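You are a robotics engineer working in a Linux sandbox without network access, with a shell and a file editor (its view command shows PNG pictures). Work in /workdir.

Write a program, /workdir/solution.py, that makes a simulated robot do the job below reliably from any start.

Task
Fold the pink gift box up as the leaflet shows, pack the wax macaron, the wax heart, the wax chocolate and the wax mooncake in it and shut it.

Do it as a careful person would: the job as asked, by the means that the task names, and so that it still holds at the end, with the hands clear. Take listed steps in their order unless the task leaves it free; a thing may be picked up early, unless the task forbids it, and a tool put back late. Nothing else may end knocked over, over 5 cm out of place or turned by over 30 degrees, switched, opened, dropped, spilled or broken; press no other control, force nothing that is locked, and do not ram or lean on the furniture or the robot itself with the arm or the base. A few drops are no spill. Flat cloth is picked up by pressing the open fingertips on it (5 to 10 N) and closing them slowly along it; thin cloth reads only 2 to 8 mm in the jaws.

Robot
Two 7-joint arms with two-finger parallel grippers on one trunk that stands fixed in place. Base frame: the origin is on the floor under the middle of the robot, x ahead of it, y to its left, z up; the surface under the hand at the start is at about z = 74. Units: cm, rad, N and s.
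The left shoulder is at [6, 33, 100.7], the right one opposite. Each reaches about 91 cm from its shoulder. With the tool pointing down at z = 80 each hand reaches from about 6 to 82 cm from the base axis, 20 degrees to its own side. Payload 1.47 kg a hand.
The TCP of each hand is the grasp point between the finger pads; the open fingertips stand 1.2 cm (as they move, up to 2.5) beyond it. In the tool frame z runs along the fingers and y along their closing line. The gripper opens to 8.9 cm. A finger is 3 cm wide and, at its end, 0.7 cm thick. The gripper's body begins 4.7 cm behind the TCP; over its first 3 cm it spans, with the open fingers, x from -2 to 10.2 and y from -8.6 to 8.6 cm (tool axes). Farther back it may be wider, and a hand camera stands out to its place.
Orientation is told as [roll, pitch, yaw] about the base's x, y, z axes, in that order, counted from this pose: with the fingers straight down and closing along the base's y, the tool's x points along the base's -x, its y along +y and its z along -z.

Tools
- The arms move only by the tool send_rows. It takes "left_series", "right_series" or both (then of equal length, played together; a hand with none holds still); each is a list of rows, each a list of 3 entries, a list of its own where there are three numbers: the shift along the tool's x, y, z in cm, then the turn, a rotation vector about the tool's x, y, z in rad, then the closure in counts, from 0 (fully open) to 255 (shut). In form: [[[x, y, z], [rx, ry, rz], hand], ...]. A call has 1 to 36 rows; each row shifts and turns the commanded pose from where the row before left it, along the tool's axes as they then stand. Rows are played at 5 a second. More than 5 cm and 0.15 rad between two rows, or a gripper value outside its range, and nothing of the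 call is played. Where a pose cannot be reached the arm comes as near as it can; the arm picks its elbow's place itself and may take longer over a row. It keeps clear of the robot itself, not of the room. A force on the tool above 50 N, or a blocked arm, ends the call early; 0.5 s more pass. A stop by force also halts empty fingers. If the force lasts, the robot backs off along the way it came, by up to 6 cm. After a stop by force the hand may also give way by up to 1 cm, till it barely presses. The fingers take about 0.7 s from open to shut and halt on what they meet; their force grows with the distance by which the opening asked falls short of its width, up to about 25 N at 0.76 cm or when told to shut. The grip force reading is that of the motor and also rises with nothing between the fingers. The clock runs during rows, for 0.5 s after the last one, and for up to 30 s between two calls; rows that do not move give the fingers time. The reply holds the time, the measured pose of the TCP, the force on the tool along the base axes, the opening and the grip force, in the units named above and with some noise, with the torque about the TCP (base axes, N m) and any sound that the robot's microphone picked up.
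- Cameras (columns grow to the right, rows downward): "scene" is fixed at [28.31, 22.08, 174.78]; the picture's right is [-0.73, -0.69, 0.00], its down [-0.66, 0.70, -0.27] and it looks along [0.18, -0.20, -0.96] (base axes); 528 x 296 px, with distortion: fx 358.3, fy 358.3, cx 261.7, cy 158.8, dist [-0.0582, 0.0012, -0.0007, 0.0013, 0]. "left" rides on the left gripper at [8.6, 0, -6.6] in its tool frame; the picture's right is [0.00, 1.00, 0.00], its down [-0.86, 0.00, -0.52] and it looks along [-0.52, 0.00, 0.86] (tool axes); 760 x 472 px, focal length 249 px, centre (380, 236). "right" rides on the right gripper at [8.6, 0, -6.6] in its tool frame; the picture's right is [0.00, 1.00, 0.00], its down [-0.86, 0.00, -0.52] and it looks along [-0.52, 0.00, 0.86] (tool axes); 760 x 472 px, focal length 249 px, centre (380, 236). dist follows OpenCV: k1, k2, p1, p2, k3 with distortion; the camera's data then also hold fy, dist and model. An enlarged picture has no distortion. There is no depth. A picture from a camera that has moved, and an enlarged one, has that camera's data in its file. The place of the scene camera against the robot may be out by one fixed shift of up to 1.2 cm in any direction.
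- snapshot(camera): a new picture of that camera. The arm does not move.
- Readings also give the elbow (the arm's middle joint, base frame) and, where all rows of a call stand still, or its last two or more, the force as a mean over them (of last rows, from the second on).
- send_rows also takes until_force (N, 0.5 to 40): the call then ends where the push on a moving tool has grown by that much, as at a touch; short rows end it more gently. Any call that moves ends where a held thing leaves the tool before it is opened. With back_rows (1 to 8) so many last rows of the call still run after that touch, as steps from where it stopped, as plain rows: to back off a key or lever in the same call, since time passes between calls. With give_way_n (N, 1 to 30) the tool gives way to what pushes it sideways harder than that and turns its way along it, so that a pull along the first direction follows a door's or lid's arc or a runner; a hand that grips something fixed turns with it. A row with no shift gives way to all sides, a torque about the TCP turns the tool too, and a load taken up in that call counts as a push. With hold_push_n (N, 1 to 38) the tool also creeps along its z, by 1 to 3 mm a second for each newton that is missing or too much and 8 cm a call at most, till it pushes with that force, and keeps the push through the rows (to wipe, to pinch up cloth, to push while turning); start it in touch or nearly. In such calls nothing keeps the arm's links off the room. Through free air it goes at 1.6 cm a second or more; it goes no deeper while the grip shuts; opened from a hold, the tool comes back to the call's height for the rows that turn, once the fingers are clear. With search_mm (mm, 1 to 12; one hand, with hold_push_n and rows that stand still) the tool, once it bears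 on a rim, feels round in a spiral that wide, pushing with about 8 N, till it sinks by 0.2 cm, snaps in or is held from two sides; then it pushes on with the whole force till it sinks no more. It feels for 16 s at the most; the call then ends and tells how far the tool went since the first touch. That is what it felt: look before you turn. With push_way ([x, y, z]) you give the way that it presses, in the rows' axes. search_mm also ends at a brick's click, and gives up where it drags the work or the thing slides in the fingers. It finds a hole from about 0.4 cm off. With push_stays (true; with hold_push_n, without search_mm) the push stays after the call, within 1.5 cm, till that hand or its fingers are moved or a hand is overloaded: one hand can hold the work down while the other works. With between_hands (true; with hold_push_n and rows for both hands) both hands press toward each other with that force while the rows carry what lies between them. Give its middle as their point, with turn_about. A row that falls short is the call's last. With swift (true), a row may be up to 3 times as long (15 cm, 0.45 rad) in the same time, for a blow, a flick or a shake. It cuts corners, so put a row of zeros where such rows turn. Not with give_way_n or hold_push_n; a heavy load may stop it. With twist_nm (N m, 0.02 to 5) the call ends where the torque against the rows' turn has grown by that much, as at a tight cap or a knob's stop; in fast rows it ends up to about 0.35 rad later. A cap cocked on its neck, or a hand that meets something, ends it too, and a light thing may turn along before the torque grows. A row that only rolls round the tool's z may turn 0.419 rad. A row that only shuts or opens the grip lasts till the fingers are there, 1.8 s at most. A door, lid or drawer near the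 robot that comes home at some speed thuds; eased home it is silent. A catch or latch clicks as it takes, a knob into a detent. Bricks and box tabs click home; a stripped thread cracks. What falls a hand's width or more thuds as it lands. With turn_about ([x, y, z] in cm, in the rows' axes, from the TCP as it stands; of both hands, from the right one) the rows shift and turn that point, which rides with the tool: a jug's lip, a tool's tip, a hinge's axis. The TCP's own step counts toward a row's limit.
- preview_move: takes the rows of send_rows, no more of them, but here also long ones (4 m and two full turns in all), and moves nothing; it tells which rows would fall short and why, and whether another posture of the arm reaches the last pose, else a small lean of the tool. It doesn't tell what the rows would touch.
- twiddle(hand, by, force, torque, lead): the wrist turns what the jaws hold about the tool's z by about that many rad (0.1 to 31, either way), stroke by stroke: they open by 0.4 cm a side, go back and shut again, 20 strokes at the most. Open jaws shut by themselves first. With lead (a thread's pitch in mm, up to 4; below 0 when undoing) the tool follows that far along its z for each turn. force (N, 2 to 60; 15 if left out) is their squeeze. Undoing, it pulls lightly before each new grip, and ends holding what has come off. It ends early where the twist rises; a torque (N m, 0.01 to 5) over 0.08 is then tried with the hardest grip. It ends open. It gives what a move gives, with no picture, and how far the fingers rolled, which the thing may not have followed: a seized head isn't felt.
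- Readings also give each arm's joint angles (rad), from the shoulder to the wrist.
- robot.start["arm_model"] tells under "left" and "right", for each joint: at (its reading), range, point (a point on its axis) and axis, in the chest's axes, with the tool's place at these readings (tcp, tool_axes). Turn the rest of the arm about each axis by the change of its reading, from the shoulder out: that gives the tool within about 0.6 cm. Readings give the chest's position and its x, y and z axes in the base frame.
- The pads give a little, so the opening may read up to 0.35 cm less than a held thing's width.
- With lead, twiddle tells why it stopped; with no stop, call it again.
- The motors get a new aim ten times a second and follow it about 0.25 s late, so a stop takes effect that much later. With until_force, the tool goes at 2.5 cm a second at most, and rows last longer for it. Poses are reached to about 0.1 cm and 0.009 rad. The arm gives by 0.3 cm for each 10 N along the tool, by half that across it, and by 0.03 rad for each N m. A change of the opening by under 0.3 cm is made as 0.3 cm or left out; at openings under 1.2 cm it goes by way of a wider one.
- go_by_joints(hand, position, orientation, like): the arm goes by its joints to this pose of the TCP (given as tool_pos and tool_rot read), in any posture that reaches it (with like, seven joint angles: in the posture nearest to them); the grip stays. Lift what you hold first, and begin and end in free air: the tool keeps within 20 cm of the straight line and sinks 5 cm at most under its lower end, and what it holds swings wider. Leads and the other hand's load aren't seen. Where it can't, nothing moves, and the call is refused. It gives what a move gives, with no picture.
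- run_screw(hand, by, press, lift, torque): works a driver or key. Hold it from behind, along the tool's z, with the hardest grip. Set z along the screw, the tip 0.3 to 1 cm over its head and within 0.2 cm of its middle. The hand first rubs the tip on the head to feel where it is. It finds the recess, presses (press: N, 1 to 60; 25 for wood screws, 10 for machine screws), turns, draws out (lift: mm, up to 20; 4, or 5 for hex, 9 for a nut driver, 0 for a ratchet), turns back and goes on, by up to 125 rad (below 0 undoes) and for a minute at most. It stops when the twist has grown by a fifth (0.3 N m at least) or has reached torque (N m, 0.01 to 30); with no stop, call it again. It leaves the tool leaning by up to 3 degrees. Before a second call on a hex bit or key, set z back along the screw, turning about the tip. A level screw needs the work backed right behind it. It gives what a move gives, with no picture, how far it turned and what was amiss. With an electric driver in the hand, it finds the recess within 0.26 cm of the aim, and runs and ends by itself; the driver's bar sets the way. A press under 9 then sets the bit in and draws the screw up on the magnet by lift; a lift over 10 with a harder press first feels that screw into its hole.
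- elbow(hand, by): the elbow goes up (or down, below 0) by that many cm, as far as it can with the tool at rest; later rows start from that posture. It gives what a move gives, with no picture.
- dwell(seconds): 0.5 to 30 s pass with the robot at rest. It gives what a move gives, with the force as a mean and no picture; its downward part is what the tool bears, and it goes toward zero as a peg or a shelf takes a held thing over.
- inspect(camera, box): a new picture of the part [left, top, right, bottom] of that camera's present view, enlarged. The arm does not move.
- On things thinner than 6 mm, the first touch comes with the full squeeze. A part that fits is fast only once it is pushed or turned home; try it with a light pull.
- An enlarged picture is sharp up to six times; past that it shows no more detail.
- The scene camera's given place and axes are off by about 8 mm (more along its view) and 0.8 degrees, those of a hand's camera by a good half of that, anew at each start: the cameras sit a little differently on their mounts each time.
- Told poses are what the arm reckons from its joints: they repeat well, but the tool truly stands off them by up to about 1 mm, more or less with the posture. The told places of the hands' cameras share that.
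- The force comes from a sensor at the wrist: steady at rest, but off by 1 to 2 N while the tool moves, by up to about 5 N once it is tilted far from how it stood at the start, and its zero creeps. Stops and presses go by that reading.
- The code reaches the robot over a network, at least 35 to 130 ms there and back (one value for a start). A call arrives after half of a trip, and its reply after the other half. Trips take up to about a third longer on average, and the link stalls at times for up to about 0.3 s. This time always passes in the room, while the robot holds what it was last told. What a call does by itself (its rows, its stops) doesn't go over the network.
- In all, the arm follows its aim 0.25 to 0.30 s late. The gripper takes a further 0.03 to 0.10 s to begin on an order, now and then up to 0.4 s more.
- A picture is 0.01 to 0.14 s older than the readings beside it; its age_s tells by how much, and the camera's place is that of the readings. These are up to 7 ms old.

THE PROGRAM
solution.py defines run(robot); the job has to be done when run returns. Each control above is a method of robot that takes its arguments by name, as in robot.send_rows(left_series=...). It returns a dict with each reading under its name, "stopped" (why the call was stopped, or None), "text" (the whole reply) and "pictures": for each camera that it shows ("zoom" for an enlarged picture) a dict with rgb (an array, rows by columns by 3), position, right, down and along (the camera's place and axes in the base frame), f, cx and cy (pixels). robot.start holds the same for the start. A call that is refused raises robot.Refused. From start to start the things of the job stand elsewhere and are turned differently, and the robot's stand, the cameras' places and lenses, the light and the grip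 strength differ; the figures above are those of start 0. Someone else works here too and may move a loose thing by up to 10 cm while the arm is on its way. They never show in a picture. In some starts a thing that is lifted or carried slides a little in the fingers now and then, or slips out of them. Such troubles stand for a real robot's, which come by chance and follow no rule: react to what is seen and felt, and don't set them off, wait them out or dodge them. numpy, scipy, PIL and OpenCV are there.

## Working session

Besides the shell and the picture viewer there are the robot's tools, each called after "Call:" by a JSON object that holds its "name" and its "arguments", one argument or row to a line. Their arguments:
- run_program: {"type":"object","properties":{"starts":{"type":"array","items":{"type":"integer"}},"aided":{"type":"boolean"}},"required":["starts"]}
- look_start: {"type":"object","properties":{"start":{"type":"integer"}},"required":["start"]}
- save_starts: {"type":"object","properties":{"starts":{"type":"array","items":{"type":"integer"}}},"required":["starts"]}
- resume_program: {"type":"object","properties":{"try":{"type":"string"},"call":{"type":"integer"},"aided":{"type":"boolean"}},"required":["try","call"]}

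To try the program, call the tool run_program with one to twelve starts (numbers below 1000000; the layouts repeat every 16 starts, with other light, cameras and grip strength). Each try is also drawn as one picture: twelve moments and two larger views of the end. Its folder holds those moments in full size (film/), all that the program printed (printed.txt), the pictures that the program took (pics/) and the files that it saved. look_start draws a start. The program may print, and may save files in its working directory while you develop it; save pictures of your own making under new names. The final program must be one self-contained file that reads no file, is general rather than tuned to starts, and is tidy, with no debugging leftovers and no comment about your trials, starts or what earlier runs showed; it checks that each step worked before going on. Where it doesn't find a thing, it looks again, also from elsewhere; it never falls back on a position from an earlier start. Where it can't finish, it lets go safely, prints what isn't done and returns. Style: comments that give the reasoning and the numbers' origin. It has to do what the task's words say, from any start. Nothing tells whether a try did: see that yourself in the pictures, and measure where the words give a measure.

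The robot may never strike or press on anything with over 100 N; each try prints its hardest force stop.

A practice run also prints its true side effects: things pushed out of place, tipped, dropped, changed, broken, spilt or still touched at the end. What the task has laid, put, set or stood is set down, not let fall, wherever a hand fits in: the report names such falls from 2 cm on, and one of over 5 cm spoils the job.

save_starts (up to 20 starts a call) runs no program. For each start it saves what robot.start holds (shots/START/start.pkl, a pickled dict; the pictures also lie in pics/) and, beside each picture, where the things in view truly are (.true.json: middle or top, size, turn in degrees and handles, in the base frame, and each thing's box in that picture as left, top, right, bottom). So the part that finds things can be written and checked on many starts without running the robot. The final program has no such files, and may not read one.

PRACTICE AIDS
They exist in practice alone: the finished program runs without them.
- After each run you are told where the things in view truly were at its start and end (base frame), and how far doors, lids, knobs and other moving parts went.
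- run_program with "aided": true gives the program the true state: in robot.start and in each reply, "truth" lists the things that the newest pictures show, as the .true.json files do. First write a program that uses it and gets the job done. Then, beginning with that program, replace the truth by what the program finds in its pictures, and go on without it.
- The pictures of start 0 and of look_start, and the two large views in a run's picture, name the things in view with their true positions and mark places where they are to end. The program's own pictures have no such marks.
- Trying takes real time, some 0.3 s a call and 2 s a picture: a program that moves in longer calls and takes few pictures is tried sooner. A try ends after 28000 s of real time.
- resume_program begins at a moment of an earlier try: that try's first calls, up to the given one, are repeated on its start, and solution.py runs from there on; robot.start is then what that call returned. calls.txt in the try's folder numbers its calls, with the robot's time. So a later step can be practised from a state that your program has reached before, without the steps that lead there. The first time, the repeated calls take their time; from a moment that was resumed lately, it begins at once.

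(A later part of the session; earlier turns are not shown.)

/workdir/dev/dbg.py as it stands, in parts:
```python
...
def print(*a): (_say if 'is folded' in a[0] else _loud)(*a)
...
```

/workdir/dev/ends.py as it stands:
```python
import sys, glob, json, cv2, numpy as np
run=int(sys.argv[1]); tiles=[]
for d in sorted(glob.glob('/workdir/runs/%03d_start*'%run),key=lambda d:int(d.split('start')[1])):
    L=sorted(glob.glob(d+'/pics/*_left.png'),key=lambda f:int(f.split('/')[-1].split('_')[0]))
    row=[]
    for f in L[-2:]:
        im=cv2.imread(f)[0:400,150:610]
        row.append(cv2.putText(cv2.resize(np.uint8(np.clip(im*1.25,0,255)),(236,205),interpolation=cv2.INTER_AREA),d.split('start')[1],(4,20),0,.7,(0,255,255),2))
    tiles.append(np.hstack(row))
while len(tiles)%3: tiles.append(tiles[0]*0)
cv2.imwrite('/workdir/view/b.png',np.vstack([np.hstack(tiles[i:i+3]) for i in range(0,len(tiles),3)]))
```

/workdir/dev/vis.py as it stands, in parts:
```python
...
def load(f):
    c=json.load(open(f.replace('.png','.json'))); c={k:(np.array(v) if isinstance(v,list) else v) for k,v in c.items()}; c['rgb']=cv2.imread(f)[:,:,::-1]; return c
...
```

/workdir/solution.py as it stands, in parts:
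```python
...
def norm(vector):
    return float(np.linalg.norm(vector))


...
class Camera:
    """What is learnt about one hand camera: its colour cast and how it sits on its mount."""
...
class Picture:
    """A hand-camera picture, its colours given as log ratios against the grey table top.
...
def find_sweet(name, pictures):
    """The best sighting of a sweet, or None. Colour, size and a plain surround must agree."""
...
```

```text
start 111: the program ran to its end; ended at 942 s after 520 calls; force stops 0; side effects: none; picture: runs/106_start111/film.png
truly, at the start (base frame, cm): pink gift box middle [50.9, 0.7, 74.1], turned -172.0 degrees; wax macaron middle [67.8, 24.8, 75.0], turned -24.0 degrees; pink gift box inside top [50.9, 0.6, 74.3], turned -172.0 degrees; wax heart middle [53.1, 23.1, 74.9], turned -122.0 degrees; wax chocolate middle [56.0, -31.1, 74.8], turned -4.0 degrees; wax mooncake middle [66.3, -30.9, 74.9], turned 6.0 degrees; core pin middle [47.0, 30.5, 77.3], turned -90.0 degrees; pink gift box inner wall middle [49.2, 13.0, 74.1], turned to 0.0 degrees (shut 90.0, open 0.0); pink gift box wall top middle [49.5, 10.8, 74.1], turned to -0.0 degrees (shut 90.0, open 0.0); pink gift box right front ear middle [40.3, 7.3, 74.1], turned to -0.0 degrees (shut 90.0, open 0.0); pink gift box front wall middle [49.8, 8.5, 74.1], turned to -0.0 degrees (shut 90.0, open 0.0); core pin middle [47.0, 34.5, 77.3], turned -90.0 degrees; pink gift box right lid wing middle [44.6, -15.8, 74.1], turned to 0.0 degrees (shut 90.0, open 0.0); pink gift box lid flap middle [54.0, -21.2, 74.1], turned to 0.0 degrees (shut 90.0, open 0.0); pink gift box right side middle [41.4, -0.6, 74.1], turned to 0.0 degrees (shut 90.0, open 0.0);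 pink gift box left front ear middle [59.3, 10.0, 74.1], turned to -0.0 degrees (shut 90.0, open 0.0)
truly, at the end (base frame, cm): pink gift box middle [51.4, 0.3, 74.1], turned 180.0 degrees; pink gift box inside top [51.4, 0.1, 74.3], turned 180.0 degrees; core pin middle [47.0, 30.5, 77.3], turned -90.0 degrees; core pin middle [47.0, 34.5, 77.3], turned -90.0 degrees; core pin middle [47.0, 38.5, 77.3], turned -90.0 degrees; core pin middle [47.0, 42.5, 77.3], turned -90.0 degrees; pin block middle [47.0, 36.5, 75.0], turned -90.0 degrees; brass thumb nut middle [57.0, 32.5, 74.8], turned -90.0 degrees; brass thumb nut middle [57.0, 40.0, 74.8], turned -90.0 degrees; pink gift box wall top middle [51.4, 5.9, 78.1], turned to 88.9 degrees (shut 90.0, open 0.0); pink gift box front wall middle [51.4, 6.2, 76.1], turned to 89.2 degrees (shut 90.0, open 0.0); pink gift box back wall middle [51.4, -5.7, 76.1], turned to 87.0 degrees (shut 90.0, open 0.0); pink gift box inner wall middle [51.4, 5.5, 76.1], turned to 90.0 degrees (shut 90.0, open 0.0); pink gift box lid flap middle [51.4, 5.0, 76.1], turned to 84.1 degrees (shut 90.0, open 0.0); pink gift box left back ear middle [56.8, -5.3, 76.1], turned to 89.4 degrees (shut 90.0, open 0.0); pink gift box right lid wing middle [44.4, -0.2, 76.4], turned to 97.6 degrees (shut 90.0, open 0.0)
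truly, parts that move: pink gift box inner wall turns from 90 (shut) to 0 (open) degrees: 0 at the start, -0.1 to 109.4 on the way, 90 at the end; pink gift box wall top turns from 90 (shut) to 0 (open) degrees: -0 at the start, -0.4 to 98.5 on the way, 88.9 at the end; pink gift box right front ear turns from 90 (shut) to 0 (open) degrees: -0 at the start, -37.4 to 153.6 on the way, 89.5 at the end; pink gift box front wall turns from 90 (shut) to 0 (open) degrees: -0 at the start, -0 to 90.8 on the way, 89.2 at the end; pink gift box right lid wing turns from 90 (shut) to 0 (open) degrees: 0 at the start, -0.1 to 164.4 on the way, 97.6 at the end; pink gift box lid flap turns from 90 (shut) to 0 (open) degrees: 0 at the start, -0.8 to 104.7 on the way, 84.1 at the end; pink gift box right side turns from 90 (shut) to 0 (open) degrees: 0 at the start, 0 to 148.5 on the way, 89.5 at the end; pink gift box left front ear turns from 90 (shut) to 0 (open) degrees: -0 at the start, -18.6 to 152.7 on the way, 89.5 at the end
The box is folded, packed and shut.

start 112: the program ran to its end; ended at 896 s after 549 calls; force stops 0; side effects: none; picture: runs/106_start112/film.png
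truly, at the start (base frame, cm): pink gift box middle [49.5, -2.1, 74.1], turned -167.0 degrees; wax macaron middle [52.2, 24.8, 75.0], turned -151.0 degrees; pink gift box inside top [49.5, -2.2, 74.3], turned -167.0 degrees; wax heart middle [64.6, 36.2, 74.9], turned 125.0 degrees; wax chocolate middle [62.0, -28.6, 74.8], turned 67.0 degrees; wax mooncake middle [43.3, -27.6, 74.9], turned -128.0 degrees; pink gift box inner wall middle [46.6, 10.0, 74.1], turned to 0.0 degrees (shut 90.0, open 0.0); pink gift box wall top middle [47.1, 7.8, 74.1], turned to -0.0 degrees (shut 90.0, open 0.0); pink gift box front wall middle [47.7, 5.6, 74.1], turned to -0.0 degrees (shut 90.0, open 0.0); pink gift box right lid wing middle [44.7, -19.1, 74.1], turned to 0.0 degrees (shut 90.0, open 0.0); pink gift box right front ear middle [38.3, 3.5, 74.1], turned to -0.0 degrees (shut 90.0, open 0.0); core pin middle [47.0, 35.5, 77.3], turned -90.0 degrees; pink gift box left front ear middle [57.0, 7.9, 74.1], turned to -0.0 degrees (shut 90.0, open 0.0); pink gift box right back ear middle [42.0, -11.9, 74.1], turned to 0.0 degrees (shut 90.0, open 0.0); pink gift box lid middle [53.0, -16.9, 74.1], turned to -0.0 degrees (shut 90.0, open 0.0); pink gift box lid flap middle [54.6, -23.6, 74.1], turned to 0.0 degrees (shut 90.0, open 0.0)
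truly, at the end (base frame, cm): pink gift box middle [47.6, 1.0, 74.1], turned -179.0 degrees; pink gift box inside top [47.6, 0.8, 74.3], turned -179.0 degrees; core pin middle [47.0, 35.5, 77.3], turned -90.0 degrees; core pin middle [47.0, 39.5, 77.3], turned -90.0 degrees; pin block middle [47.0, 41.5, 75.0], turned -90.0 degrees; brass thumb nut middle [57.0, 37.5, 74.8], turned -90.0 degrees; pink gift box wall top middle [47.5, 6.6, 78.1], turned to 89.7 degrees (shut 90.0, open 0.0); pink gift box front wall middle [47.5, 6.9, 76.1], turned to 89.2 degrees (shut 90.0, open 0.0); pink gift box inner wall middle [47.5, 6.2, 76.1], turned to 89.2 degrees (shut 90.0, open 0.0); pink gift box lid flap middle [47.5, 5.7, 76.5], turned to 85.7 degrees (shut 90.0, open 0.0); pink gift box back wall middle [47.7, -5.1, 76.1], turned to 86.8 degrees (shut 90.0, open 0.0); pink gift box left front ear middle [52.7, 6.7, 76.1], turned to 89.5 degrees (shut 90.0, open 0.0); pink gift box left back ear middle [53.2, -4.5, 76.1], turned to 89.2 degrees (shut 90.0, open 0.0); pink gift box lid middle [47.6, 0.2, 78.0], turned to 93.5 degrees (shut 90.0, open 0.0); pink gift box right side middle [39.9, 0.8, 76.1], turned to 89.0 degrees (shut 90.0, open 0.0); pink gift box left lid wing middle [54.7, 0.6, 76.6], turned to 94.4 degrees (shut 90.0, open 0.0)
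truly, parts that move: pink gift box inner wall turns from 90 (shut) to 0 (open) degrees: 0 at the start, -0.1 to 100 on the way, 89.2 at the end; pink gift box wall top turns from 90 (shut) to 0 (open) degrees: -0 at the start, -0.4 to 98.6 on the way, 89.7 at the end; pink gift box front wall turns from 90 (shut) to 0 (open) degrees: -0 at the start, -0 to 90.8 on the way, 89.2 at the end; pink gift box right lid wing turns from 90 (shut) to 0 (open) degrees: 0 at the start, -0.3 to 165 on the way, 97.8 at the end; pink gift box right front ear turns from 90 (shut) to 0 (open) degrees: -0 at the start, -27.9 to 153.5 on the way, 89.5 at the end; pink gift box left front ear turns from 90 (shut) to 0 (open) degrees: -0 at the start, -18.8 to 153.6 on the way, 89.5 at the end; pink gift box right back ear turns from 90 (shut) to 0 (open) degrees: 0 at the start, -27.9 to 155.2 on the way, 89.2 at the end; pink gift box lid turns from 90 (shut) to 0 (open) degrees: -0 at the start, -0.7 to 93.5 on the way, 93.5 at the end
The box is folded, packed and shut.

start 4099: the program ran to its end; ended at 1091 s after 657 calls; force stops 0; side effects: none; picture: runs/106_start4099/film.png
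truly, at the start (base frame, cm): pink gift box middle [65.9, -15.4, 74.1], turned 168.0 degrees; wax macaron middle [55.5, 5.7, 75.0], turned -136.0 degrees; pink gift box inside top [65.9, -15.5, 74.3], turned 168.0 degrees; wax heart middle [74.5, 8.1, 74.9], turned 71.0 degrees; wax chocolate middle [53.3, -42.9, 74.8], turned 159.0 degrees; wax mooncake middle [75.4, -29.4, 74.9], turned -165.0 degrees; pink gift box right front ear middle [58.2, -5.6, 74.1], turned to -0.0 degrees (shut 90.0, open 0.0); core pin middle [57.0, 25.5, 77.3], turned -90.0 degrees; core pin middle [57.0, 29.5, 77.3], turned -90.0 degrees; pink gift box right side middle [56.5, -13.4, 74.1], turned to 0.0 degrees (shut 90.0, open 0.0); pink gift box inner wall middle [68.5, -3.2, 74.1], turned to 0.0 degrees (shut 90.0, open 0.0); pink gift box wall top middle [68.0, -5.4, 74.1], turned to -0.0 degrees (shut 90.0, open 0.0); pink gift box front wall middle [67.5, -7.7, 74.1], turned to -0.0 degrees (shut 90.0, open 0.0); core pin middle [57.0, 33.5, 77.3], turned -90.0 degrees; pin block middle [57.0, 31.5, 75.0], turned -90.0 degrees; pink gift box right lid wing middle [54.3, -28.8, 74.1], turned to 0.0 degrees (shut 90.0, open 0.0)
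truly, at the end (base frame, cm): pink gift box middle [57.4, 1.7, 74.1], turned -180.0 degrees; pink gift box inside top [57.4, 1.6, 74.3], turned -180.0 degrees; core pin middle [57.0, 29.5, 77.3], turned -90.0 degrees; core pin middle [57.0, 33.5, 77.3], turned -90.0 degrees; core pin middle [57.0, 25.5, 77.3], turned -90.0 degrees; core pin middle [57.0, 37.5, 77.3], turned -90.0 degrees; pin block middle [57.0, 31.5, 75.0], turned -90.0 degrees; pink gift box right front ear middle [52.1, 7.3, 76.1], turned to 89.5 degrees (shut 90.0, open 0.0); pink gift box wall top middle [57.4, 7.3, 78.1], turned to 88.0 degrees (shut 90.0, open 0.0); brass thumb nut middle [67.0, 27.5, 74.8], turned -90.0 degrees; brass thumb nut middle [67.0, 35.0, 74.8], turned -90.0 degrees; pink gift box front wall middle [57.4, 7.7, 76.1], turned to 89.2 degrees (shut 90.0, open 0.0); pink gift box lid flap middle [57.4, 6.5, 76.6], turned to 86.3 degrees (shut 90.0, open 0.0); pink gift box inner wall middle [57.4, 6.9, 76.2], turned to 90.9 degrees (shut 90.0, open 0.0); pink gift box right side middle [49.7, 1.7, 76.1], turned to 88.9 degrees (shut 90.0, open 0.0); pink gift box right lid wing middle [50.4, 1.2, 76.7], turned to 96.7 degrees (shut 90.0, open 0.0)
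truly, parts that move: pink gift box right front ear turns from 90 (shut) to 0 (open) degrees: -0 at the start, -25.2 to 155.6 on the way, 89.5 at the end; pink gift box right side turns from 90 (shut) to 0 (open) degrees: 0 at the start, -0.4 to 144.8 on the way, 88.9 at the end; pink gift box inner wall turns from 90 (shut) to 0 (open) degrees: 0 at the start, 0 to 111.2 on the way, 90.9 at the end; pink gift box wall top turns from 90 (shut) to 0 (open) degrees: -0 at the start, -0.3 to 98.5 on the way, 88 at the end; pink gift box front wall turns from 90 (shut) to 0 (open) degrees: -0 at the start, -0.1 to 90.9 on the way, 89.2 at the end; pink gift box right lid wing turns from 90 (shut) to 0 (open) degrees: 0 at the start, 0 to 163.4 on the way, 96.7 at the end; pink gift box right back ear turns from 90 (shut) to 0 (open) degrees: 0 at the start, -25.1 to 154.8 on the way, 89.2 at the end; pink gift box back wall turns from 90 (shut) to 0 (open) degrees: -0 at the start, -0 to 90.7 on the way, 86.7 at the end
The box is folded, packed and shut.

start 20487: the program ran to its end; ended at 978 s after 589 calls; force stops 0; side effects: none; picture: runs/106_start20487/film.png
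truly, at the start (base frame, cm): pink gift box middle [59.1, -0.5, 74.1], turned 164.0 degrees; wax macaron middle [56.3, 20.9, 75.0], turned 23.0 degrees; pink gift box inside top [59.1, -0.7, 74.3], turned 164.0 degrees; wax heart middle [69.5, 28.0, 74.9], turned -59.0 degrees; wax chocolate middle [58.4, -31.8, 74.8], turned 64.0 degrees; wax mooncake middle [75.9, -11.6, 74.9], turned 64.0 degrees; pink gift box right lid wing middle [46.6, -13.1, 74.1], turned to 0.0 degrees (shut 90.0, open 0.0); core pin middle [57.0, 35.5, 77.3], turned -90.0 degrees; pink gift box right back ear middle [47.8, -5.4, 74.1], turned to 0.0 degrees (shut 90.0, open 0.0); pink gift box right front ear middle [52.1, 9.8, 74.1], turned to -0.0 degrees (shut 90.0, open 0.0); core pin middle [57.0, 39.5, 77.3], turned -90.0 degrees; pink gift box lid middle [55.0, -15.2, 74.1], turned to -0.0 degrees (shut 90.0, open 0.0); pink gift box lid flap middle [53.1, -21.8, 74.1], turned to 0.0 degrees (shut 90.0, open 0.0); pink gift box right side middle [49.9, 2.1, 74.1], turned to 0.0 degrees (shut 90.0, open 0.0); pink gift box back wall middle [57.0, -8.1, 74.1], turned to -0.0 degrees (shut 90.0, open 0.0); core pin middle [57.0, 43.5, 77.3], turned -90.0 degrees
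truly, at the end (base frame, cm): pink gift box middle [57.6, 1.5, 74.1], turned -178.0 degrees; pink gift box inside top [57.6, 1.3, 74.3], turned -178.0 degrees; core pin middle [57.0, 35.5, 77.3], turned -90.0 degrees; core pin middle [57.0, 39.5, 77.3], turned -90.0 degrees; core pin middle [57.0, 43.5, 77.3], turned -90.0 degrees; pin block middle [57.0, 41.5, 75.0], turned -90.0 degrees; core pin middle [57.0, 47.5, 77.3], turned -90.0 degrees; pink gift box right front ear middle [52.1, 6.9, 76.1], turned to 89.5 degrees (shut 90.0, open 0.0); pink gift box wall top middle [57.4, 7.1, 78.1], turned to 89.2 degrees (shut 90.0, open 0.0); brass thumb nut middle [67.0, 37.5, 74.8], turned -90.0 degrees; pink gift box front wall middle [57.4, 7.4, 76.1], turned to 89.2 degrees (shut 90.0, open 0.0); pink gift box right back ear middle [52.4, -4.3, 76.1], turned to 89.2 degrees (shut 90.0, open 0.0); pink gift box lid flap middle [57.4, 6.3, 76.5], turned to 85.9 degrees (shut 90.0, open 0.0); pink gift box right side middle [49.9, 1.2, 76.1], turned to 88.9 degrees (shut 90.0, open 0.0); pink gift box back wall middle [57.8, -4.5, 76.1], turned to 86.7 degrees (shut 90.0, open 0.0); brass thumb nut middle [67.0, 45.0, 74.8], turned -90.0 degrees
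truly, parts that move: pink gift box right lid wing turns from 90 (shut) to 0 (open) degrees: 0 at the start, 0 to 159 on the way, 94.4 at the end; pink gift box right back ear turns from 90 (shut) to 0 (open) degrees: 0 at the start, -24.4 to 153.7 on the way, 89.2 at the end; pink gift box right front ear turns from 90 (shut) to 0 (open) degrees: -0 at the start, -24.4 to 153.8 on the way, 89.5 at the end; pink gift box lid turns from 90 (shut) to 0 (open) degrees: -0 at the start, -0.9 to 93.2 on the way, 93.2 at the end; pink gift box lid flap turns from 90 (shut) to 0 (open) degrees: 0 at the start, -10.1 to 101.7 on the way, 85.9 at the end; pink gift box right side turns from 90 (shut) to 0 (open) degrees: 0 at the start, -1.5 to 144.6 on the way, 88.9 at the end; pink gift box back wall turns from 90 (shut) to 0 (open) degrees: -0 at the start, -0 to 90.7 on the way, 86.7 at the end; pink gift box inner wall turns from 90 (shut) to 0 (open) degrees: 0 at the start, -0.1 to 107.2 on the way, 89.7 at the end
The box is folded, packed and shut.

start 65537: the program ran to its end; ended at 947 s after 536 calls; force stops 0; side effects: none; picture: runs/106_start65537/film.png
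truly, at the start (base frame, cm): pink gift box middle [43.9, -6.8, 74.1], turned 168.0 degrees; wax macaron middle [34.3, 20.4, 75.0], turned -105.0 degrees; pink gift box inside top [43.8, -6.9, 74.3], turned 168.0 degrees; wax heart middle [46.1, 23.7, 74.9], turned 133.0 degrees; wax chocolate middle [40.8, -44.0, 74.8], turned 107.0 degrees; wax mooncake middle [67.7, -29.0, 74.9], turned -156.0 degrees; pink gift box inner wall middle [46.5, 5.4, 74.1], turned to 0.0 degrees (shut 90.0, open 0.0); pink gift box lid flap middle [39.1, -28.4, 74.1], turned to 0.0 degrees (shut 90.0, open 0.0); pink gift box left lid wing middle [49.0, -23.7, 74.1], turned to 0.0 degrees (shut 90.0, open 0.0); pink gift box wall top middle [46.1, 3.2, 74.1], turned to -0.0 degrees (shut 90.0, open 0.0); pink gift box lid middle [40.6, -21.6, 74.1], turned to -0.0 degrees (shut 90.0, open 0.0); pink gift box front wall middle [45.6, 0.9, 74.1], turned to -0.0 degrees (shut 90.0, open 0.0); pink gift box right front ear middle [36.2, 3.1, 74.1], turned to -0.0 degrees (shut 90.0, open 0.0); pink gift box left back ear middle [51.6, -16.4, 74.1], turned to 0.0 degrees (shut 90.0, open 0.0); pink gift box back wall middle [42.2, -14.5, 74.1], turned to -0.0 degrees (shut 90.0, open 0.0); core pin middle [37.0, 30.5, 77.3], turned -90.0 degrees
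truly, at the end (base frame, cm): pink gift box middle [46.2, 0.7, 74.1], turned -179.0 degrees; pink gift box inside top [46.2, 0.5, 74.3], turned -179.0 degrees; core pin middle [37.0, 30.5, 77.3], turned -90.0 degrees; core pin middle [37.0, 34.5, 77.3], turned -90.0 degrees; core pin middle [37.0, 38.5, 77.3], turned -90.0 degrees; brass thumb nut middle [47.0, 32.5, 74.8], turned -90.0 degrees; core pin middle [37.0, 42.5, 77.3], turned -90.0 degrees; pin block middle [37.0, 36.5, 75.0], turned -90.0 degrees; brass thumb nut middle [47.0, 40.0, 74.8], turned -90.0 degrees; pink gift box wall top middle [46.1, 6.3, 78.1], turned to 89.1 degrees (shut 90.0, open 0.0); pink gift box front wall middle [46.1, 6.6, 76.1], turned to 89.2 degrees (shut 90.0, open 0.0); pink gift box inner wall middle [46.1, 5.9, 76.1], turned to 89.9 degrees (shut 90.0, open 0.0); pink gift box lid flap middle [46.1, 5.5, 76.5], turned to 85.7 degrees (shut 90.0, open 0.0); pink gift box back wall middle [46.3, -5.3, 76.1], turned to 86.8 degrees (shut 90.0, open 0.0); pink gift box left front ear middle [51.4, 6.3, 76.1], turned to 89.5 degrees (shut 90.0, open 0.0); pink gift box left back ear middle [51.7, -4.9, 76.1], turned to 89.2 degrees (shut 90.0, open 0.0)
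truly, parts that move: pink gift box inner wall turns from 90 (shut) to 0 (open) degrees: 0 at the start, -0.1 to 107.7 on the way, 89.9 at the end; pink gift box lid flap turns from 90 (shut) to 0 (open) degrees: 0 at the start, -5.5 to 107.8 on the way, 85.7 at the end; pink gift box left lid wing turns from 90 (shut) to 0 (open) degrees: 0 at the start, -0.2 to 162.8 on the way, 97.6 at the end; pink gift box wall top turns from 90 (shut) to 0 (open) degrees: -0 at the start, -0.3 to 98.4 on the way, 89.1 at the end; pink gift box lid turns from 90 (shut) to 0 (open) degrees: -0 at the start, -2.6 to 93.6 on the way, 93.6 at the end; pink gift box front wall turns from 90 (shut) to 0 (open) degrees: -0 at the start, -0 to 90.7 on the way, 89.2 at the end; pink gift box right front ear turns from 90 (shut) to 0 (open) degrees: -0 at the start, -32.2 to 152.6 on the way, 89.5 at the end; pink gift box left back ear turns from 90 (shut) to 0 (open) degrees: 0 at the start, -25.3 to 152.3 on the way, 89.2 at the end
The box is folded, packed and shut.

start 131080: the program ran to its end; ended at 983 s after 603 calls; force stops 0; side effects: none; picture: runs/106_start131080/film.png
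truly, at the start (base frame, cm): pink gift box middle [64.3, 4.9, 74.1], turned -171.0 degrees; wax macaron middle [56.9, 24.8, 75.0], turned 175.0 degrees; pink gift box inside top [64.3, 4.7, 74.3], turned -171.0 degrees; wax heart middle [67.6, 28.0, 74.9], turned -36.0 degrees; wax chocolate middle [52.8, -19.4, 74.8], turned -59.0 degrees; wax mooncake middle [46.1, -16.2, 74.9], turned -165.0 degrees; core pin middle [52.0, 35.5, 77.3], turned -90.0 degrees; core pin middle [52.0, 39.5, 77.3], turned -90.0 degrees; core pin middle [52.0, 43.5, 77.3], turned -90.0 degrees; brass thumb nut middle [62.0, 37.5, 74.8], turned -90.0 degrees; pin block middle [52.0, 41.5, 75.0], turned -90.0 degrees; core pin middle [52.0, 47.5, 77.3], turned -90.0 degrees; brass thumb nut middle [62.0, 45.0, 74.8], turned -90.0 degrees; pink gift box inner wall middle [62.4, 17.2, 74.1], turned to 0.0 degrees (shut 90.0, open 0.0); pink gift box wall top middle [62.8, 14.9, 74.1], turned to -0.0 degrees (shut 90.0, open 0.0); pink gift box right front ear middle [53.6, 11.3, 74.1], turned to -0.0 degrees (shut 90.0, open 0.0)
truly, at the end (base frame, cm): pink gift box middle [51.9, 1.1, 74.1], turned -178.0 degrees; pink gift box inside top [51.9, 1.0, 74.3], turned -178.0 degrees; core pin middle [52.0, 35.5, 77.3], turned -90.0 degrees; core pin middle [52.0, 43.5, 77.3], turned -90.0 degrees; pin block middle [52.0, 41.5, 75.0], turned -90.0 degrees; core pin middle [52.0, 47.5, 77.3], turned -90.0 degrees; brass thumb nut middle [62.0, 37.5, 74.8], turned -90.0 degrees; pink gift box wall top middle [51.7, 6.7, 78.1], turned to 89.7 degrees (shut 90.0, open 0.0); pink gift box front wall middle [51.7, 7.1, 76.1], turned to 89.2 degrees (shut 90.0, open 0.0); pink gift box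 inner wall middle [51.7, 6.3, 76.1], turned to 89.2 degrees (shut 90.0, open 0.0); pink gift box lid flap middle [51.8, 5.9, 76.5], turned to 85.7 degrees (shut 90.0, open 0.0); brass thumb nut middle [62.0, 45.0, 74.8], turned -90.0 degrees; pink gift box back wall middle [52.1, -4.9, 76.1], turned to 86.8 degrees (shut 90.0, open 0.0); pink gift box left front ear middle [57.0, 6.9, 76.1], turned to 89.5 degrees (shut 90.0, open 0.0); pink gift box right side middle [44.2, 0.9, 76.1], turned to 89.0 degrees (shut 90.0, open 0.0); pink gift box lid middle [51.9, 0.4, 78.0], turned to 93.5 degrees (shut 90.0, open 0.0)
truly, parts that move: pink gift box inner wall turns from 90 (shut) to 0 (open) degrees: 0 at the start, -0.1 to 104.1 on the way, 89.2 at the end; pink gift box wall top turns from 90 (shut) to 0 (open) degrees: -0 at the start, -0.1 to 98.5 on the way, 89.7 at the end; pink gift box right front ear turns from 90 (shut) to 0 (open) degrees: -0 at the start, -27 to 153.2 on the way, 89.5 at the end; pink gift box right side turns from 90 (shut) to 0 (open) degrees: 0 at the start, -0.1 to 145.5 on the way, 89 at the end; pink gift box front wall turns from 90 (shut) to 0 (open) degrees: -0 at the start, -0.1 to 90.9 on the way, 89.2 at the end; pink gift box right lid wing turns from 90 (shut) to 0 (open) degrees: 0 at the start, 0 to 162.4 on the way, 96.4 at the end; pink gift box right back ear turns from 90 (shut) to 0 (open) degrees: 0 at the start, -26.9 to 153.5 on the way, 89.2 at the end; pink gift box lid flap turns from 90 (shut) to 0 (open) degrees: 0 at the start, -3.8 to 105.1 on the way, 85.7 at the end
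The box is folded, packed and shut.

start 300012: the program ran to its end; ended at 921 s after 540 calls; force stops 0; side effects: none; picture: runs/106_start300012/film.png
truly, at the start (base frame, cm): pink gift box middle [50.7, 4.9, 74.1], turned 162.0 degrees; wax macaron middle [41.5, 26.8, 75.0], turned 9.0 degrees; pink gift box inside top [50.7, 4.8, 74.3], turned 162.0 degrees; wax heart middle [53.2, 25.3, 74.9], turned 79.0 degrees; wax chocolate middle [65.7, -35.4, 74.8], turned 74.0 degrees; wax mooncake middle [68.8, -28.9, 74.9], turned -93.0 degrees; pink gift box inner wall middle [54.6, 16.7, 74.1], turned to 0.0 degrees (shut 90.0, open 0.0); pink gift box wall top middle [53.9, 14.6, 74.1], turned to -0.0 degrees (shut 90.0, open 0.0); pink gift box front wall middle [53.2, 12.4, 74.1], turned to -0.0 degrees (shut 90.0, open 0.0); pink gift box right front ear middle [44.1, 15.5, 74.1], turned to -0.0 degrees (shut 90.0, open 0.0); core pin middle [47.0, 35.5, 77.3], turned -90.0 degrees; pink gift box left front ear middle [62.3, 9.6, 74.1], turned to -0.0 degrees (shut 90.0, open 0.0); pink gift box right side middle [41.6, 7.9, 74.1], turned to 0.0 degrees (shut 90.0, open 0.0); core pin middle [47.0, 39.5, 77.3], turned -90.0 degrees; brass thumb nut middle [57.0, 37.5, 74.8], turned -90.0 degrees; pink gift box left side middle [59.9, 2.0, 74.1], turned to 0.0 degrees (shut 90.0, open 0.0)
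truly, at the end (base frame, cm): pink gift box middle [47.7, 0.1, 74.1], turned -173.0 degrees; pink gift box inside top [47.7, -0.1, 74.3], turned -173.0 degrees; core pin middle [47.0, 35.5, 77.3], turned -90.0 degrees; pin block middle [47.0, 41.5, 75.0], turned -90.0 degrees; pink gift box wall top middle [47.0, 5.6, 78.1], turned to 89.4 degrees (shut 90.0, open 0.0); pink gift box front wall middle [47.0, 6.0, 76.1], turned to 89.2 degrees (shut 90.0, open 0.0); pink gift box back wall middle [48.5, -5.9, 76.1], turned to 86.7 degrees (shut 90.0, open 0.0); pink gift box inner wall middle [47.1, 5.2, 76.1], turned to 89.5 degrees (shut 90.0, open 0.0); pink gift box lid flap middle [47.1, 4.8, 76.5], turned to 86.0 degrees (shut 90.0, open 0.0); pink gift box left front ear middle [52.2, 6.3, 76.1], turned to 89.5 degrees (shut 90.0, open 0.0); pink gift box left back ear middle [53.8, -4.8, 76.1], turned to 89.2 degrees (shut 90.0, open 0.0); pink gift box lid middle [47.8, -0.6, 78.1], turned to 93.2 degrees (shut 90.0, open 0.0); pink gift box right side middle [40.1, -0.9, 76.1], turned to 88.9 degrees (shut 90.0, open 0.0); pink gift box left lid wing middle [54.8, 0.5, 76.6], turned to 95.9 degrees (shut 90.0, open 0.0); pink gift box left side middle [55.4, 1.0, 76.1], turned to 88.9 degrees (shut 90.0, open 0.0); gift box leaflet middle [78.8, 12.4, 87.3], turned -88.0 degrees
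truly, parts that move: pink gift box inner wall turns from 90 (shut) to 0 (open) degrees: 0 at the start, 0 to 107.9 on the way, 89.5 at the end; pink gift box wall top turns from 90 (shut) to 0 (open) degrees: -0 at the start, -0.2 to 98.6 on the way, 89.4 at the end; pink gift box front wall turns from 90 (shut) to 0 (open) degrees: -0 at the start, -0 to 90.8 on the way, 89.2 at the end; pink gift box right front ear turns from 90 (shut) to 0 (open) degrees: -0 at the start, -24.3 to 152.6 on the way, 89.5 at the end; pink gift box left front ear turns from 90 (shut) to 0 (open) degrees: -0 at the start, -21.1 to 153.1 on the way, 89.5 at the end; pink gift box right side turns from 90 (shut) to 0 (open) degrees: 0 at the start, -0.1 to 144.5 on the way, 88.9 at the end; pink gift box left side turns from 90 (shut) to 0 (open) degrees: 0 at the start, 0 to 143.4 on the way, 88.9 at the end; pink gift box right back ear turns from 90 (shut) to 0 (open) degrees: 0 at the start, -24.2 to 151.4 on the way, 89.2 at the end
The box is folded, packed and shut.

start 524301: the program ran to its end; ended at 983 s after 560 calls; force stops 0; side effects: none; picture: runs/106_start524301/film.png
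truly, at the start (base frame, cm): pink gift box middle [47.9, 1.2, 74.1], turned -166.0 degrees; wax macaron middle [37.7, 25.3, 75.0], turned 164.0 degrees; pink gift box inside top [47.9, 1.0, 74.3], turned -166.0 degrees; wax heart middle [53.5, 25.8, 74.9], turned 42.0 degrees; wax chocolate middle [50.7, -27.2, 74.8], turned -28.0 degrees; wax mooncake middle [64.5, -29.8, 74.9], turned -53.0 degrees; pink gift box inner wall middle [44.9, 13.3, 74.1], turned to 0.0 degrees (shut 90.0, open 0.0); pink gift box lid flap middle [53.2, -20.3, 74.1], turned to 0.0 degrees (shut 90.0, open 0.0); pink gift box wall top middle [45.5, 11.1, 74.1], turned to -0.0 degrees (shut 90.0, open 0.0); pink gift box front wall middle [46.0, 8.9, 74.1], turned to -0.0 degrees (shut 90.0, open 0.0); pink gift box right front ear middle [36.7, 6.7, 74.1], turned to -0.0 degrees (shut 90.0, open 0.0); pink gift box lid middle [51.5, -13.6, 74.1], turned to -0.0 degrees (shut 90.0, open 0.0); pink gift box left front ear middle [55.3, 11.3, 74.1], turned to -0.0 degrees (shut 90.0, open 0.0); pink gift box left lid wing middle [60.0, -11.7, 74.1], turned to 0.0 degrees (shut 90.0, open 0.0); core pin middle [42.0, 35.5, 77.3], turned -90.0 degrees; pink gift box right lid wing middle [43.2, -15.9, 74.1], turned to 0.0 degrees (shut 90.0, open 0.0)
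truly, at the end (base frame, cm): pink gift box middle [48.3, 2.5, 74.1], turned -179.0 degrees; pink gift box inside top [48.3, 2.4, 74.3], turned -179.0 degrees; core pin middle [42.0, 35.5, 77.3], turned -90.0 degrees; core pin middle [42.0, 39.5, 77.3], turned -90.0 degrees; core pin middle [42.0, 43.5, 77.3], turned -90.0 degrees; pin block middle [42.0, 41.5, 75.0], turned -90.0 degrees; brass thumb nut middle [52.0, 37.5, 74.8], turned -90.0 degrees; core pin middle [42.0, 47.5, 77.3], turned -90.0 degrees; pink gift box wall top middle [48.2, 8.1, 78.1], turned to 89.1 degrees (shut 90.0, open 0.0); pink gift box front wall middle [48.2, 8.5, 76.1], turned to 89.2 degrees (shut 90.0, open 0.0); pink gift box inner wall middle [48.2, 7.8, 76.1], turned to 89.9 degrees (shut 90.0, open 0.0); pink gift box lid flap middle [48.2, 7.3, 76.4], turned to 85.5 degrees (shut 90.0, open 0.0); pink gift box left front ear middle [53.4, 8.2, 76.1], turned to 89.5 degrees (shut 90.0, open 0.0); pink gift box back wall middle [48.4, -3.5, 76.1], turned to 86.8 degrees (shut 90.0, open 0.0); pink gift box lid middle [48.3, 1.8, 78.0], turned to 93.7 degrees (shut 90.0, open 0.0); pink gift box right side middle [40.6, 2.4, 76.1], turned to 89.1 degrees (shut 90.0, open 0.0)
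truly, parts that move: pink gift box inner wall turns from 90 (shut) to 0 (open) degrees: 0 at the start, 0 to 108.3 on the way, 89.9 at the end; pink gift box lid flap turns from 90 (shut) to 0 (open) degrees: 0 at the start, -1.9 to 106.5 on the way, 85.5 at the end; pink gift box wall top turns from 90 (shut) to 0 (open) degrees: -0 at the start, -0.1 to 98.5 on the way, 89.1 at the end; pink gift box front wall turns from 90 (shut) to 0 (open) degrees: -0 at the start, -0 to 90.9 on the way, 89.2 at the end; pink gift box right front ear turns from 90 (shut) to 0 (open) degrees: -0 at the start, -40.3 to 153.5 on the way, 89.5 at the end; pink gift box lid turns from 90 (shut) to 0 (open) degrees: -0 at the start, -3.1 to 93.7 on the way, 93.7 at the end; pink gift box left front ear turns from 90 (shut) to 0 (open) degrees: -0 at the start, -18.6 to 151.2 on the way, 89.5 at the end; pink gift box left lid wing turns from 90 (shut) to 0 (open) degrees: 0 at the start, 0 to 164.3 on the way, 97.1 at the end
The box is folded, packed and shut.

start 777774: the program ran to its end; ended at 974 s after 581 calls; force stops 0; side effects: none; picture: runs/106_start777774/film.png
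truly, at the start (base frame, cm): pink gift box middle [63.1, 4.4, 74.1], turned 160.0 degrees; wax macaron middle [71.9, 28.5, 75.0], turned -45.0 degrees; pink gift box inside top [63.1, 4.3, 74.3], turned 160.0 degrees; wax heart middle [57.0, 25.4, 74.9], turned -31.0 degrees; wax chocolate middle [53.9, -22.6, 74.8], turned -170.0 degrees; wax mooncake middle [56.1, -28.9, 74.9], turned -151.0 degrees; core pin middle [52.0, 35.5, 77.3], turned -90.0 degrees; pink gift box right front ear middle [56.8, 15.2, 74.1], turned to -0.0 degrees (shut 90.0, open 0.0); pink gift box lid flap middle [55.6, -16.4, 74.1], turned to 0.0 degrees (shut 90.0, open 0.0); core pin middle [52.0, 39.5, 77.3], turned -90.0 degrees; pink gift box right lid wing middle [49.8, -7.2, 74.1], turned to 0.0 degrees (shut 90.0, open 0.0); pink gift box right side middle [54.1, 7.7, 74.1], turned to 0.0 degrees (shut 90.0, open 0.0); pink gift box inner wall middle [67.4, 16.1, 74.1], turned to 0.0 degrees (shut 90.0, open 0.0); pink gift box wall top middle [66.6, 14.0, 74.1], turned to -0.0 degrees (shut 90.0, open 0.0); pink gift box lid middle [57.9, -9.9, 74.1], turned to -0.0 degrees (shut 90.0, open 0.0); brass thumb nut middle [62.0, 37.5, 74.8], turned -90.0 degrees
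truly, at the end (base frame, cm): pink gift box middle [52.8, 0.6, 74.1], turned -178.0 degrees; pink gift box inside top [52.8, 0.5, 74.3], turned -178.0 degrees; core pin middle [52.0, 35.5, 77.3], turned -90.0 degrees; core pin middle [52.0, 39.5, 77.3], turned -90.0 degrees; core pin middle [52.0, 43.5, 77.3], turned -90.0 degrees; pin block middle [52.0, 41.5, 75.0], turned -90.0 degrees; core pin middle [52.0, 47.5, 77.3], turned -90.0 degrees; brass thumb nut middle [62.0, 37.5, 74.8], turned -90.0 degrees; pink gift box wall top middle [52.6, 6.2, 78.1], turned to 89.4 degrees (shut 90.0, open 0.0); pink gift box front wall middle [52.6, 6.6, 76.1], turned to 89.2 degrees (shut 90.0, open 0.0); brass thumb nut middle [62.0, 45.0, 74.8], turned -90.0 degrees; pink gift box inner wall middle [52.6, 5.8, 76.1], turned to 89.5 degrees (shut 90.0, open 0.0); pink gift box lid flap middle [52.6, 5.4, 76.5], turned to 85.9 degrees (shut 90.0, open 0.0); pink gift box back wall middle [53.0, -5.4, 76.1], turned to 86.7 degrees (shut 90.0, open 0.0); pink gift box left front ear middle [57.9, 6.4, 76.1], turned to 89.5 degrees (shut 90.0, open 0.0); pink gift box right lid wing middle [45.8, -0.1, 76.6], turned to 95.7 degrees (shut 90.0, open 0.0)
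truly, parts that move: pink gift box right front ear turns from 90 (shut) to 0 (open) degrees: -0 at the start, -27.8 to 154.3 on the way, 89.5 at the end; pink gift box lid flap turns from 90 (shut) to 0 (open) degrees: 0 at the start, -0.9 to 106.3 on the way, 85.9 at the end; pink gift box right lid wing turns from 90 (shut) to 0 (open) degrees: 0 at the start, -0.2 to 160.9 on the way, 95.7 at the end; pink gift box right side turns from 90 (shut) to 0 (open) degrees: 0 at the start, -0.2 to 145.8 on the way, 89 at the end; pink gift box inner wall turns from 90 (shut) to 0 (open) degrees: 0 at the start, 0 to 108.6 on the way, 89.5 at the end; pink gift box wall top turns from 90 (shut) to 0 (open) degrees: -0 at the start, -0.2 to 98.6 on the way, 89.4 at the end; pink gift box lid turns from 90 (shut) to 0 (open) degrees: -0 at the start, -1.9 to 93.2 on the way, 93.2 at the end; pink gift box right back ear turns from 90 (shut) to 0 (open) degrees: 0 at the start, -27.7 to 154.6 on the way, 89.2 at the end
The box is folded, packed and shut.
```

```bash
cd /workdir && cat runs/105_start*/calls.txt | cut -d' ' -f4- | sort | uniq -c | sort -rn | head -20; md5sum solution.py
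```

```text
   4965 send_rows
    970 snapshot
    853 go_by_joints
    144 dwell
0a80cc3ffbcf4c70186718900040e4fb  solution.py
```

```bash
cd /workdir && python3 dev/ends.py 106; cat runs/106_start*/printed.txt | sort | uniq -c; cat > dev/picks.py <<'EOF'
import sys, json, glob, importlib.util
import numpy as np, cv2
from multiprocessing import Pool
spec=importlib.util.spec_from_file_location('S','/workdir/solution.py'); S=importlib.util.module_from_spec(spec); spec.loader.exec_module(S)
def one(d):
    cams={'left':S.Camera(),'right':S.Camera()}; out=[]; prev=None
    for f in sorted(glob.glob(d+'/pics/*.png'),key=lambda f:int(f.split('/')[-1].split('_')[0])):
        n,h=f.split('/')[-1][:-4].split('_')
        if n=='000': continue
        j=json.load(open(f[:-4]+'.json')); pos=np.array(j['position'])
        pick=prev and prev[0]==h and abs(prev[1][2]-pos[2]-7)<0.5 and np.linalg.norm((prev[1]-pos)[:2])<2
        if cams[h].grey is None or pick:
            j['rgb']=cv2.imread(f)[...,::-1]; p=S.Picture(j,cams[h])
        if pick:
            z=.857*np.array(j['along'])-.515*np.array(j['down']); x=-.515*np.array(j['along'])-.857*np.array(j['down'])
            tip=pos-8.6*x+9*z
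            s=min((s for k in S.SIZES if (s:=S.find_sweet(k,[p]))),key=lambda s:np.linalg.norm(s.centre-tip[:2]),default=None)
            out.append('%s:%s%s(%d,%d)'%(n,h[0].upper(),s.name[:3],*s.centre) if s else n+':?')
        prev=h,pos
    return d.split('start')[1]+' '+' '.join(out)
with Pool(4) as P: print('\n'.join(P.map(one,sorted(glob.glob('runs/10[56]_start*')))))
EOF
python3 dev/picks.py
```

```text
     12 The box is folded, packed and shut.
100 341:Rcho(67,-28) 365:Rmoo(49,-35) 497:Lmac(58,17) 515:Lhea(75,27) 534:Lcho(47,12) 551:Lmoo(49,19)
101 026:Rmoo(54,-24) 382:Rcho(65,-25) 393:Rcho(62,-31) 418:Rmoo(54,-27) 531:Lmac(66,23) 548:Lhea(45,19) 566:Lcho(57,12) 584:Lmoo(42,12)
102 339:Rcho(62,-30) 363:Rmoo(55,-28) 478:Lmac(56,23) 496:Lhea(69,27) 515:Lcho(57,11) 533:Lmoo(47,11)
103 040:Rcho(58,-32) 365:Rcho(58,-32) 388:Rmoo(75,-11) 519:Lmac(56,20) 537:Lhea(69,28) 556:Lcho(52,12) 573:Lmoo(51,17) 599:Lmoo(61,18)
104 025:Rcho(52,-19) 052:Rmoo(45,-16) 396:Rcho(52,-28) 420:Rmoo(60,-27) 536:Lmac(57,24) 554:Lhea(67,27) 571:Lcho(57,12) 589:Lmoo(48,12)
105 335:Rcho(71,-27) 358:Rmoo(51,-42) 474:Lmac(45,20) 491:Lhea(57,22) 500:Lhea(61,22) 517:Lcho(57,12) 535:Lmoo(45,12)
106 026:Rcho(48,-18) 067:Rmoo(55,-31) 374:Rcho(42,-29) 398:Rmoo(54,-33) 528:Lmac(55,21) 546:Lhea(45,19) 563:Lcho(41,12) 581:Lmoo(56,11)
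107 310:Rcho(46,-26) 335:Rmoo(56,-31) 449:Lmac(38,27) 467:Lhea(59,25) 484:Lcho(43,12) 502:Lmoo(56,12)
87 148:Rcho(58,-31) 355:Rcho(58,-32) 380:Rmoo(75,-11) 510:Lmac(56,20) 528:Lhea(69,28) 547:Lcho(52,12) 564:Lmoo(51,17)
97 329:Rcho(41,-43) 344:Rcho(37,-37) 368:Rmoo(68,-28) 482:Lmac(33,20) 500:Lhea(45,23) 518:Lcho(37,12) 535:Lmoo(53,12)
98 321:Rcho(51,-36) 346:Rmoo(69,-29) 462:Lmac(53,21) 480:Lhea(69,13) 497:Lcho(46,12) 515:Lmoo(57,12)
99 025:Lmac(55,5) 052:Rmoo(75,-28) 207:Lmac(61,14) 413:Lhea(74,7) 436:Rcho(53,-42) 460:Rmoo(74,-38) 589:Lmac(62,16) 607:Lhea(71,12) 624:Lcho(53,12) 642:Lmoo(52,18)
108 317:Rcho(65,-35) 341:Rmoo(69,-28) 457:Lmac(41,26) 475:Lhea(52,25) 493:Lcho(57,12) 511:Lmoo(42,12)
109 025:Rcho(50,-27) 334:Rcho(51,-28) 358:Rmoo(64,-30) 473:Lmac(38,25) 492:Lhea(53,25) 511:Lcho(53,12) 528:Lmoo(44,12)
110 026:Rcho(53,-23) 371:Rcho(48,-28) 395:Rmoo(55,-28) 510:Lmac(71,28) 528:Lhea(57,26) 545:Lcho(47,12) 563:Lmoo(56,12)
111 313:Rcho(56,-30) 337:Rmoo(66,-30) 453:Lmac(67,24) 471:Lhea(53,22) 488:Lcho(57,10) 506:Lmoo(47,12)
112 026:Rmoo(42,-27) 339:Rcho(61,-28) 363:Rmoo(42,-28) 478:Lmac(52,24) 496:Lhea(64,36) 515:Lcho(57,12) 532:Lmoo(42,12)
131080 025:Rcho(51,-20) 039:Rcho(49,-23) 066:Rmoo(46,-16) 394:Rcho(48,-28) 419:Rmoo(56,-28) 532:Lmac(56,25) 550:Lhea(66,28) 569:Lcho(47,13) 587:Lmoo(56,12)
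20487 157:Rcho(58,-31) 365:Rcho(58,-32) 389:Rmoo(75,-11) 520:Lmac(56,20) 537:Lhea(69,28) 556:Lcho(52,12) 573:Lmoo(51,18)
300012 328:Rcho(65,-35) 352:Rmoo(68,-28) 467:Lmac(41,27) 486:Lhea(52,25) 504:Lcho(57,12) 522:Lmoo(42,12)
4099 031:Lmac(55,6) 057:Rmoo(75,-29) 210:Lmac(61,15) 413:Rcho(53,-43) 438:Rmoo(75,-39) 462:Lhea(74,8) 590:Lmac(61,16) 608:Lhea(71,12) 625:Lcho(51,12) 643:Lmoo(52,18)
524301 311:Rcho(51,-26) 336:Rmoo(64,-29) 480:Lmac(37,25) 499:Lhea(49,28) 508:Lhea(46,32) 527:Lcho(53,13) 544:Lmoo(43,13)
65537 327:Rcho(40,-43) 351:Rmoo(67,-28) 466:Lmac(34,20) 483:Lhea(45,23) 501:Lcho(40,12) 519:Lmoo(53,12)
777774 025:Rcho(53,-22) 374:Rcho(48,-28) 399:Rmoo(55,-28) 512:Lmac(72,28) 530:Lhea(57,25) 547:Lcho(48,12) 565:Lmoo(57,12)
```

View /workdir/view/b.png

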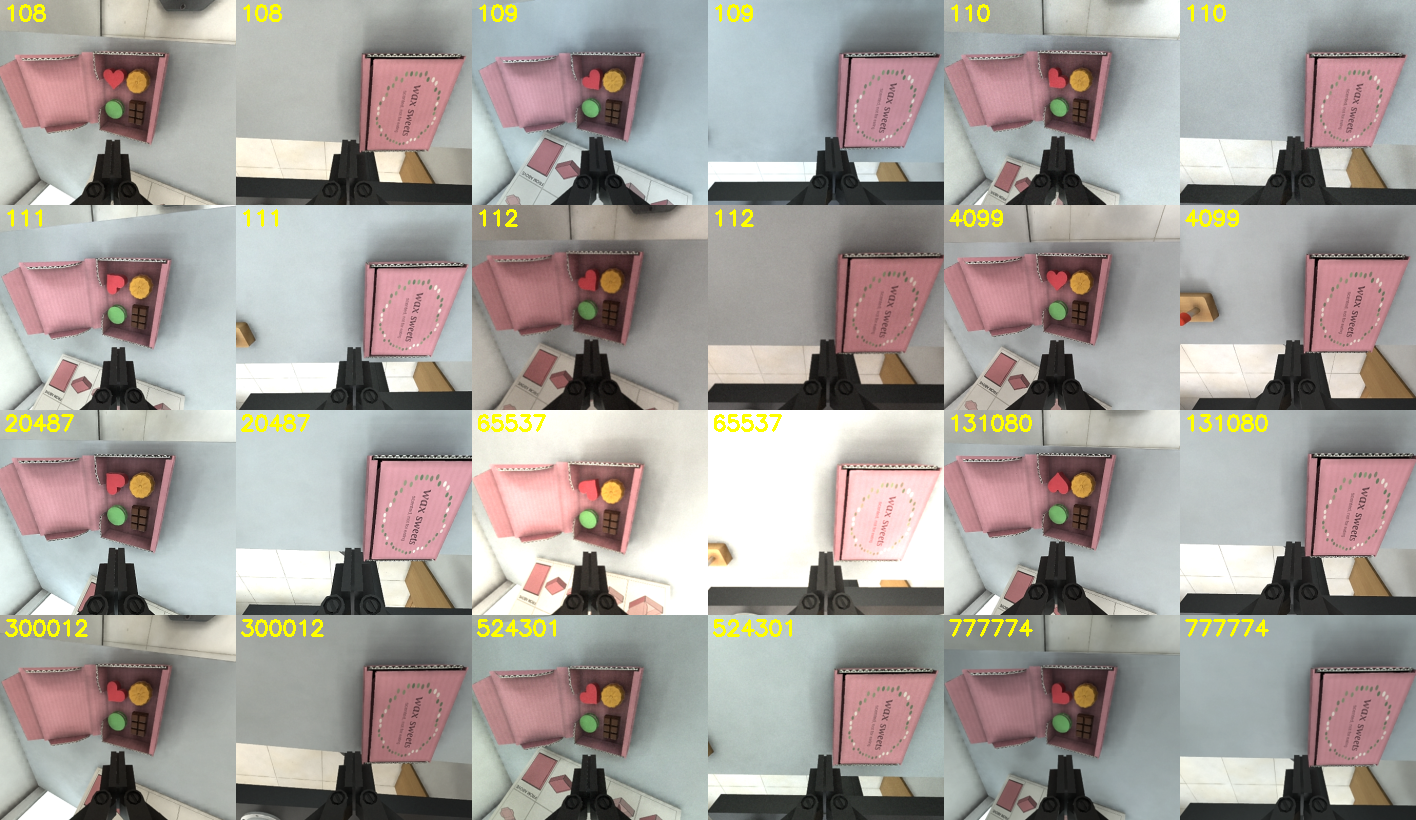

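```bash
cd /workdir && python3 - <<'EOF'
import glob
for run,st,pics in ((105,97,(329,344)),(105,101,(382,393)),(105,105,(491,500)),(106,131080,(25,39)),(106,524301,(499,508))):
    d='runs/%d_start%d'%(run,st)
    P=sorted((int(f.split('/')[-1].split('_')[0]) for f in glob.glob(d+'/pics/*.png')))[3:]
    C=[l.split() for l in open(d+'/calls.txt') if l[0].isdigit()]
    snaps=[i for i,c in enumerate(C) if c[3]=='snapshot']
    a,b=(snaps[P.index(p)] for p in pics)
    print(st,len(P),len(snaps),' '.join('%s(%.1f)'%(C[i][3][:4],float(C[i][1])-float(C[i-1][1])) for i in range(a,b+1)))
EOF
cmp solution.py dev/final_v2.py && echo "solution.py is the file that was tried"; grep -n -i -E "truth|open\(|pickle|start [0-9]|trial" solution.py
```

```text
97 76 76 snap(0.2) send(0.9) send(1.7) send(2.0) send(1.9) send(1.0) send(1.0) go_b(2.6) send(1.1) snap(0.1) go_b(1.2) send(1.1) snap(0.2) send(1.3) snap(0.1)
101 83 83 snap(0.0) send(1.6) send(1.8) send(1.0) send(0.9) go_b(4.2) snap(0.1) go_b(1.1) send(0.8) snap(0.0) send(1.2) snap(0.1)
105 76 76 snap(0.0) send(1.0) send(0.8) go_b(2.6) snap(0.0) go_b(1.8) snap(0.1) send(1.2) snap(0.0)
131080 86 86 snap(0.1) send(0.8) send(1.6) send(0.9) send(0.9) go_b(2.5) send(1.0) snap(0.1) go_b(1.0) send(0.8) snap(0.0) send(1.3) snap(0.0)
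524301 77 77 snap(0.0) send(0.9) send(0.9) go_b(1.2) send(0.8) snap(0.1) go_b(1.7) snap(0.0) send(1.3) snap(0.1)
solution.py is the file that was tried
```

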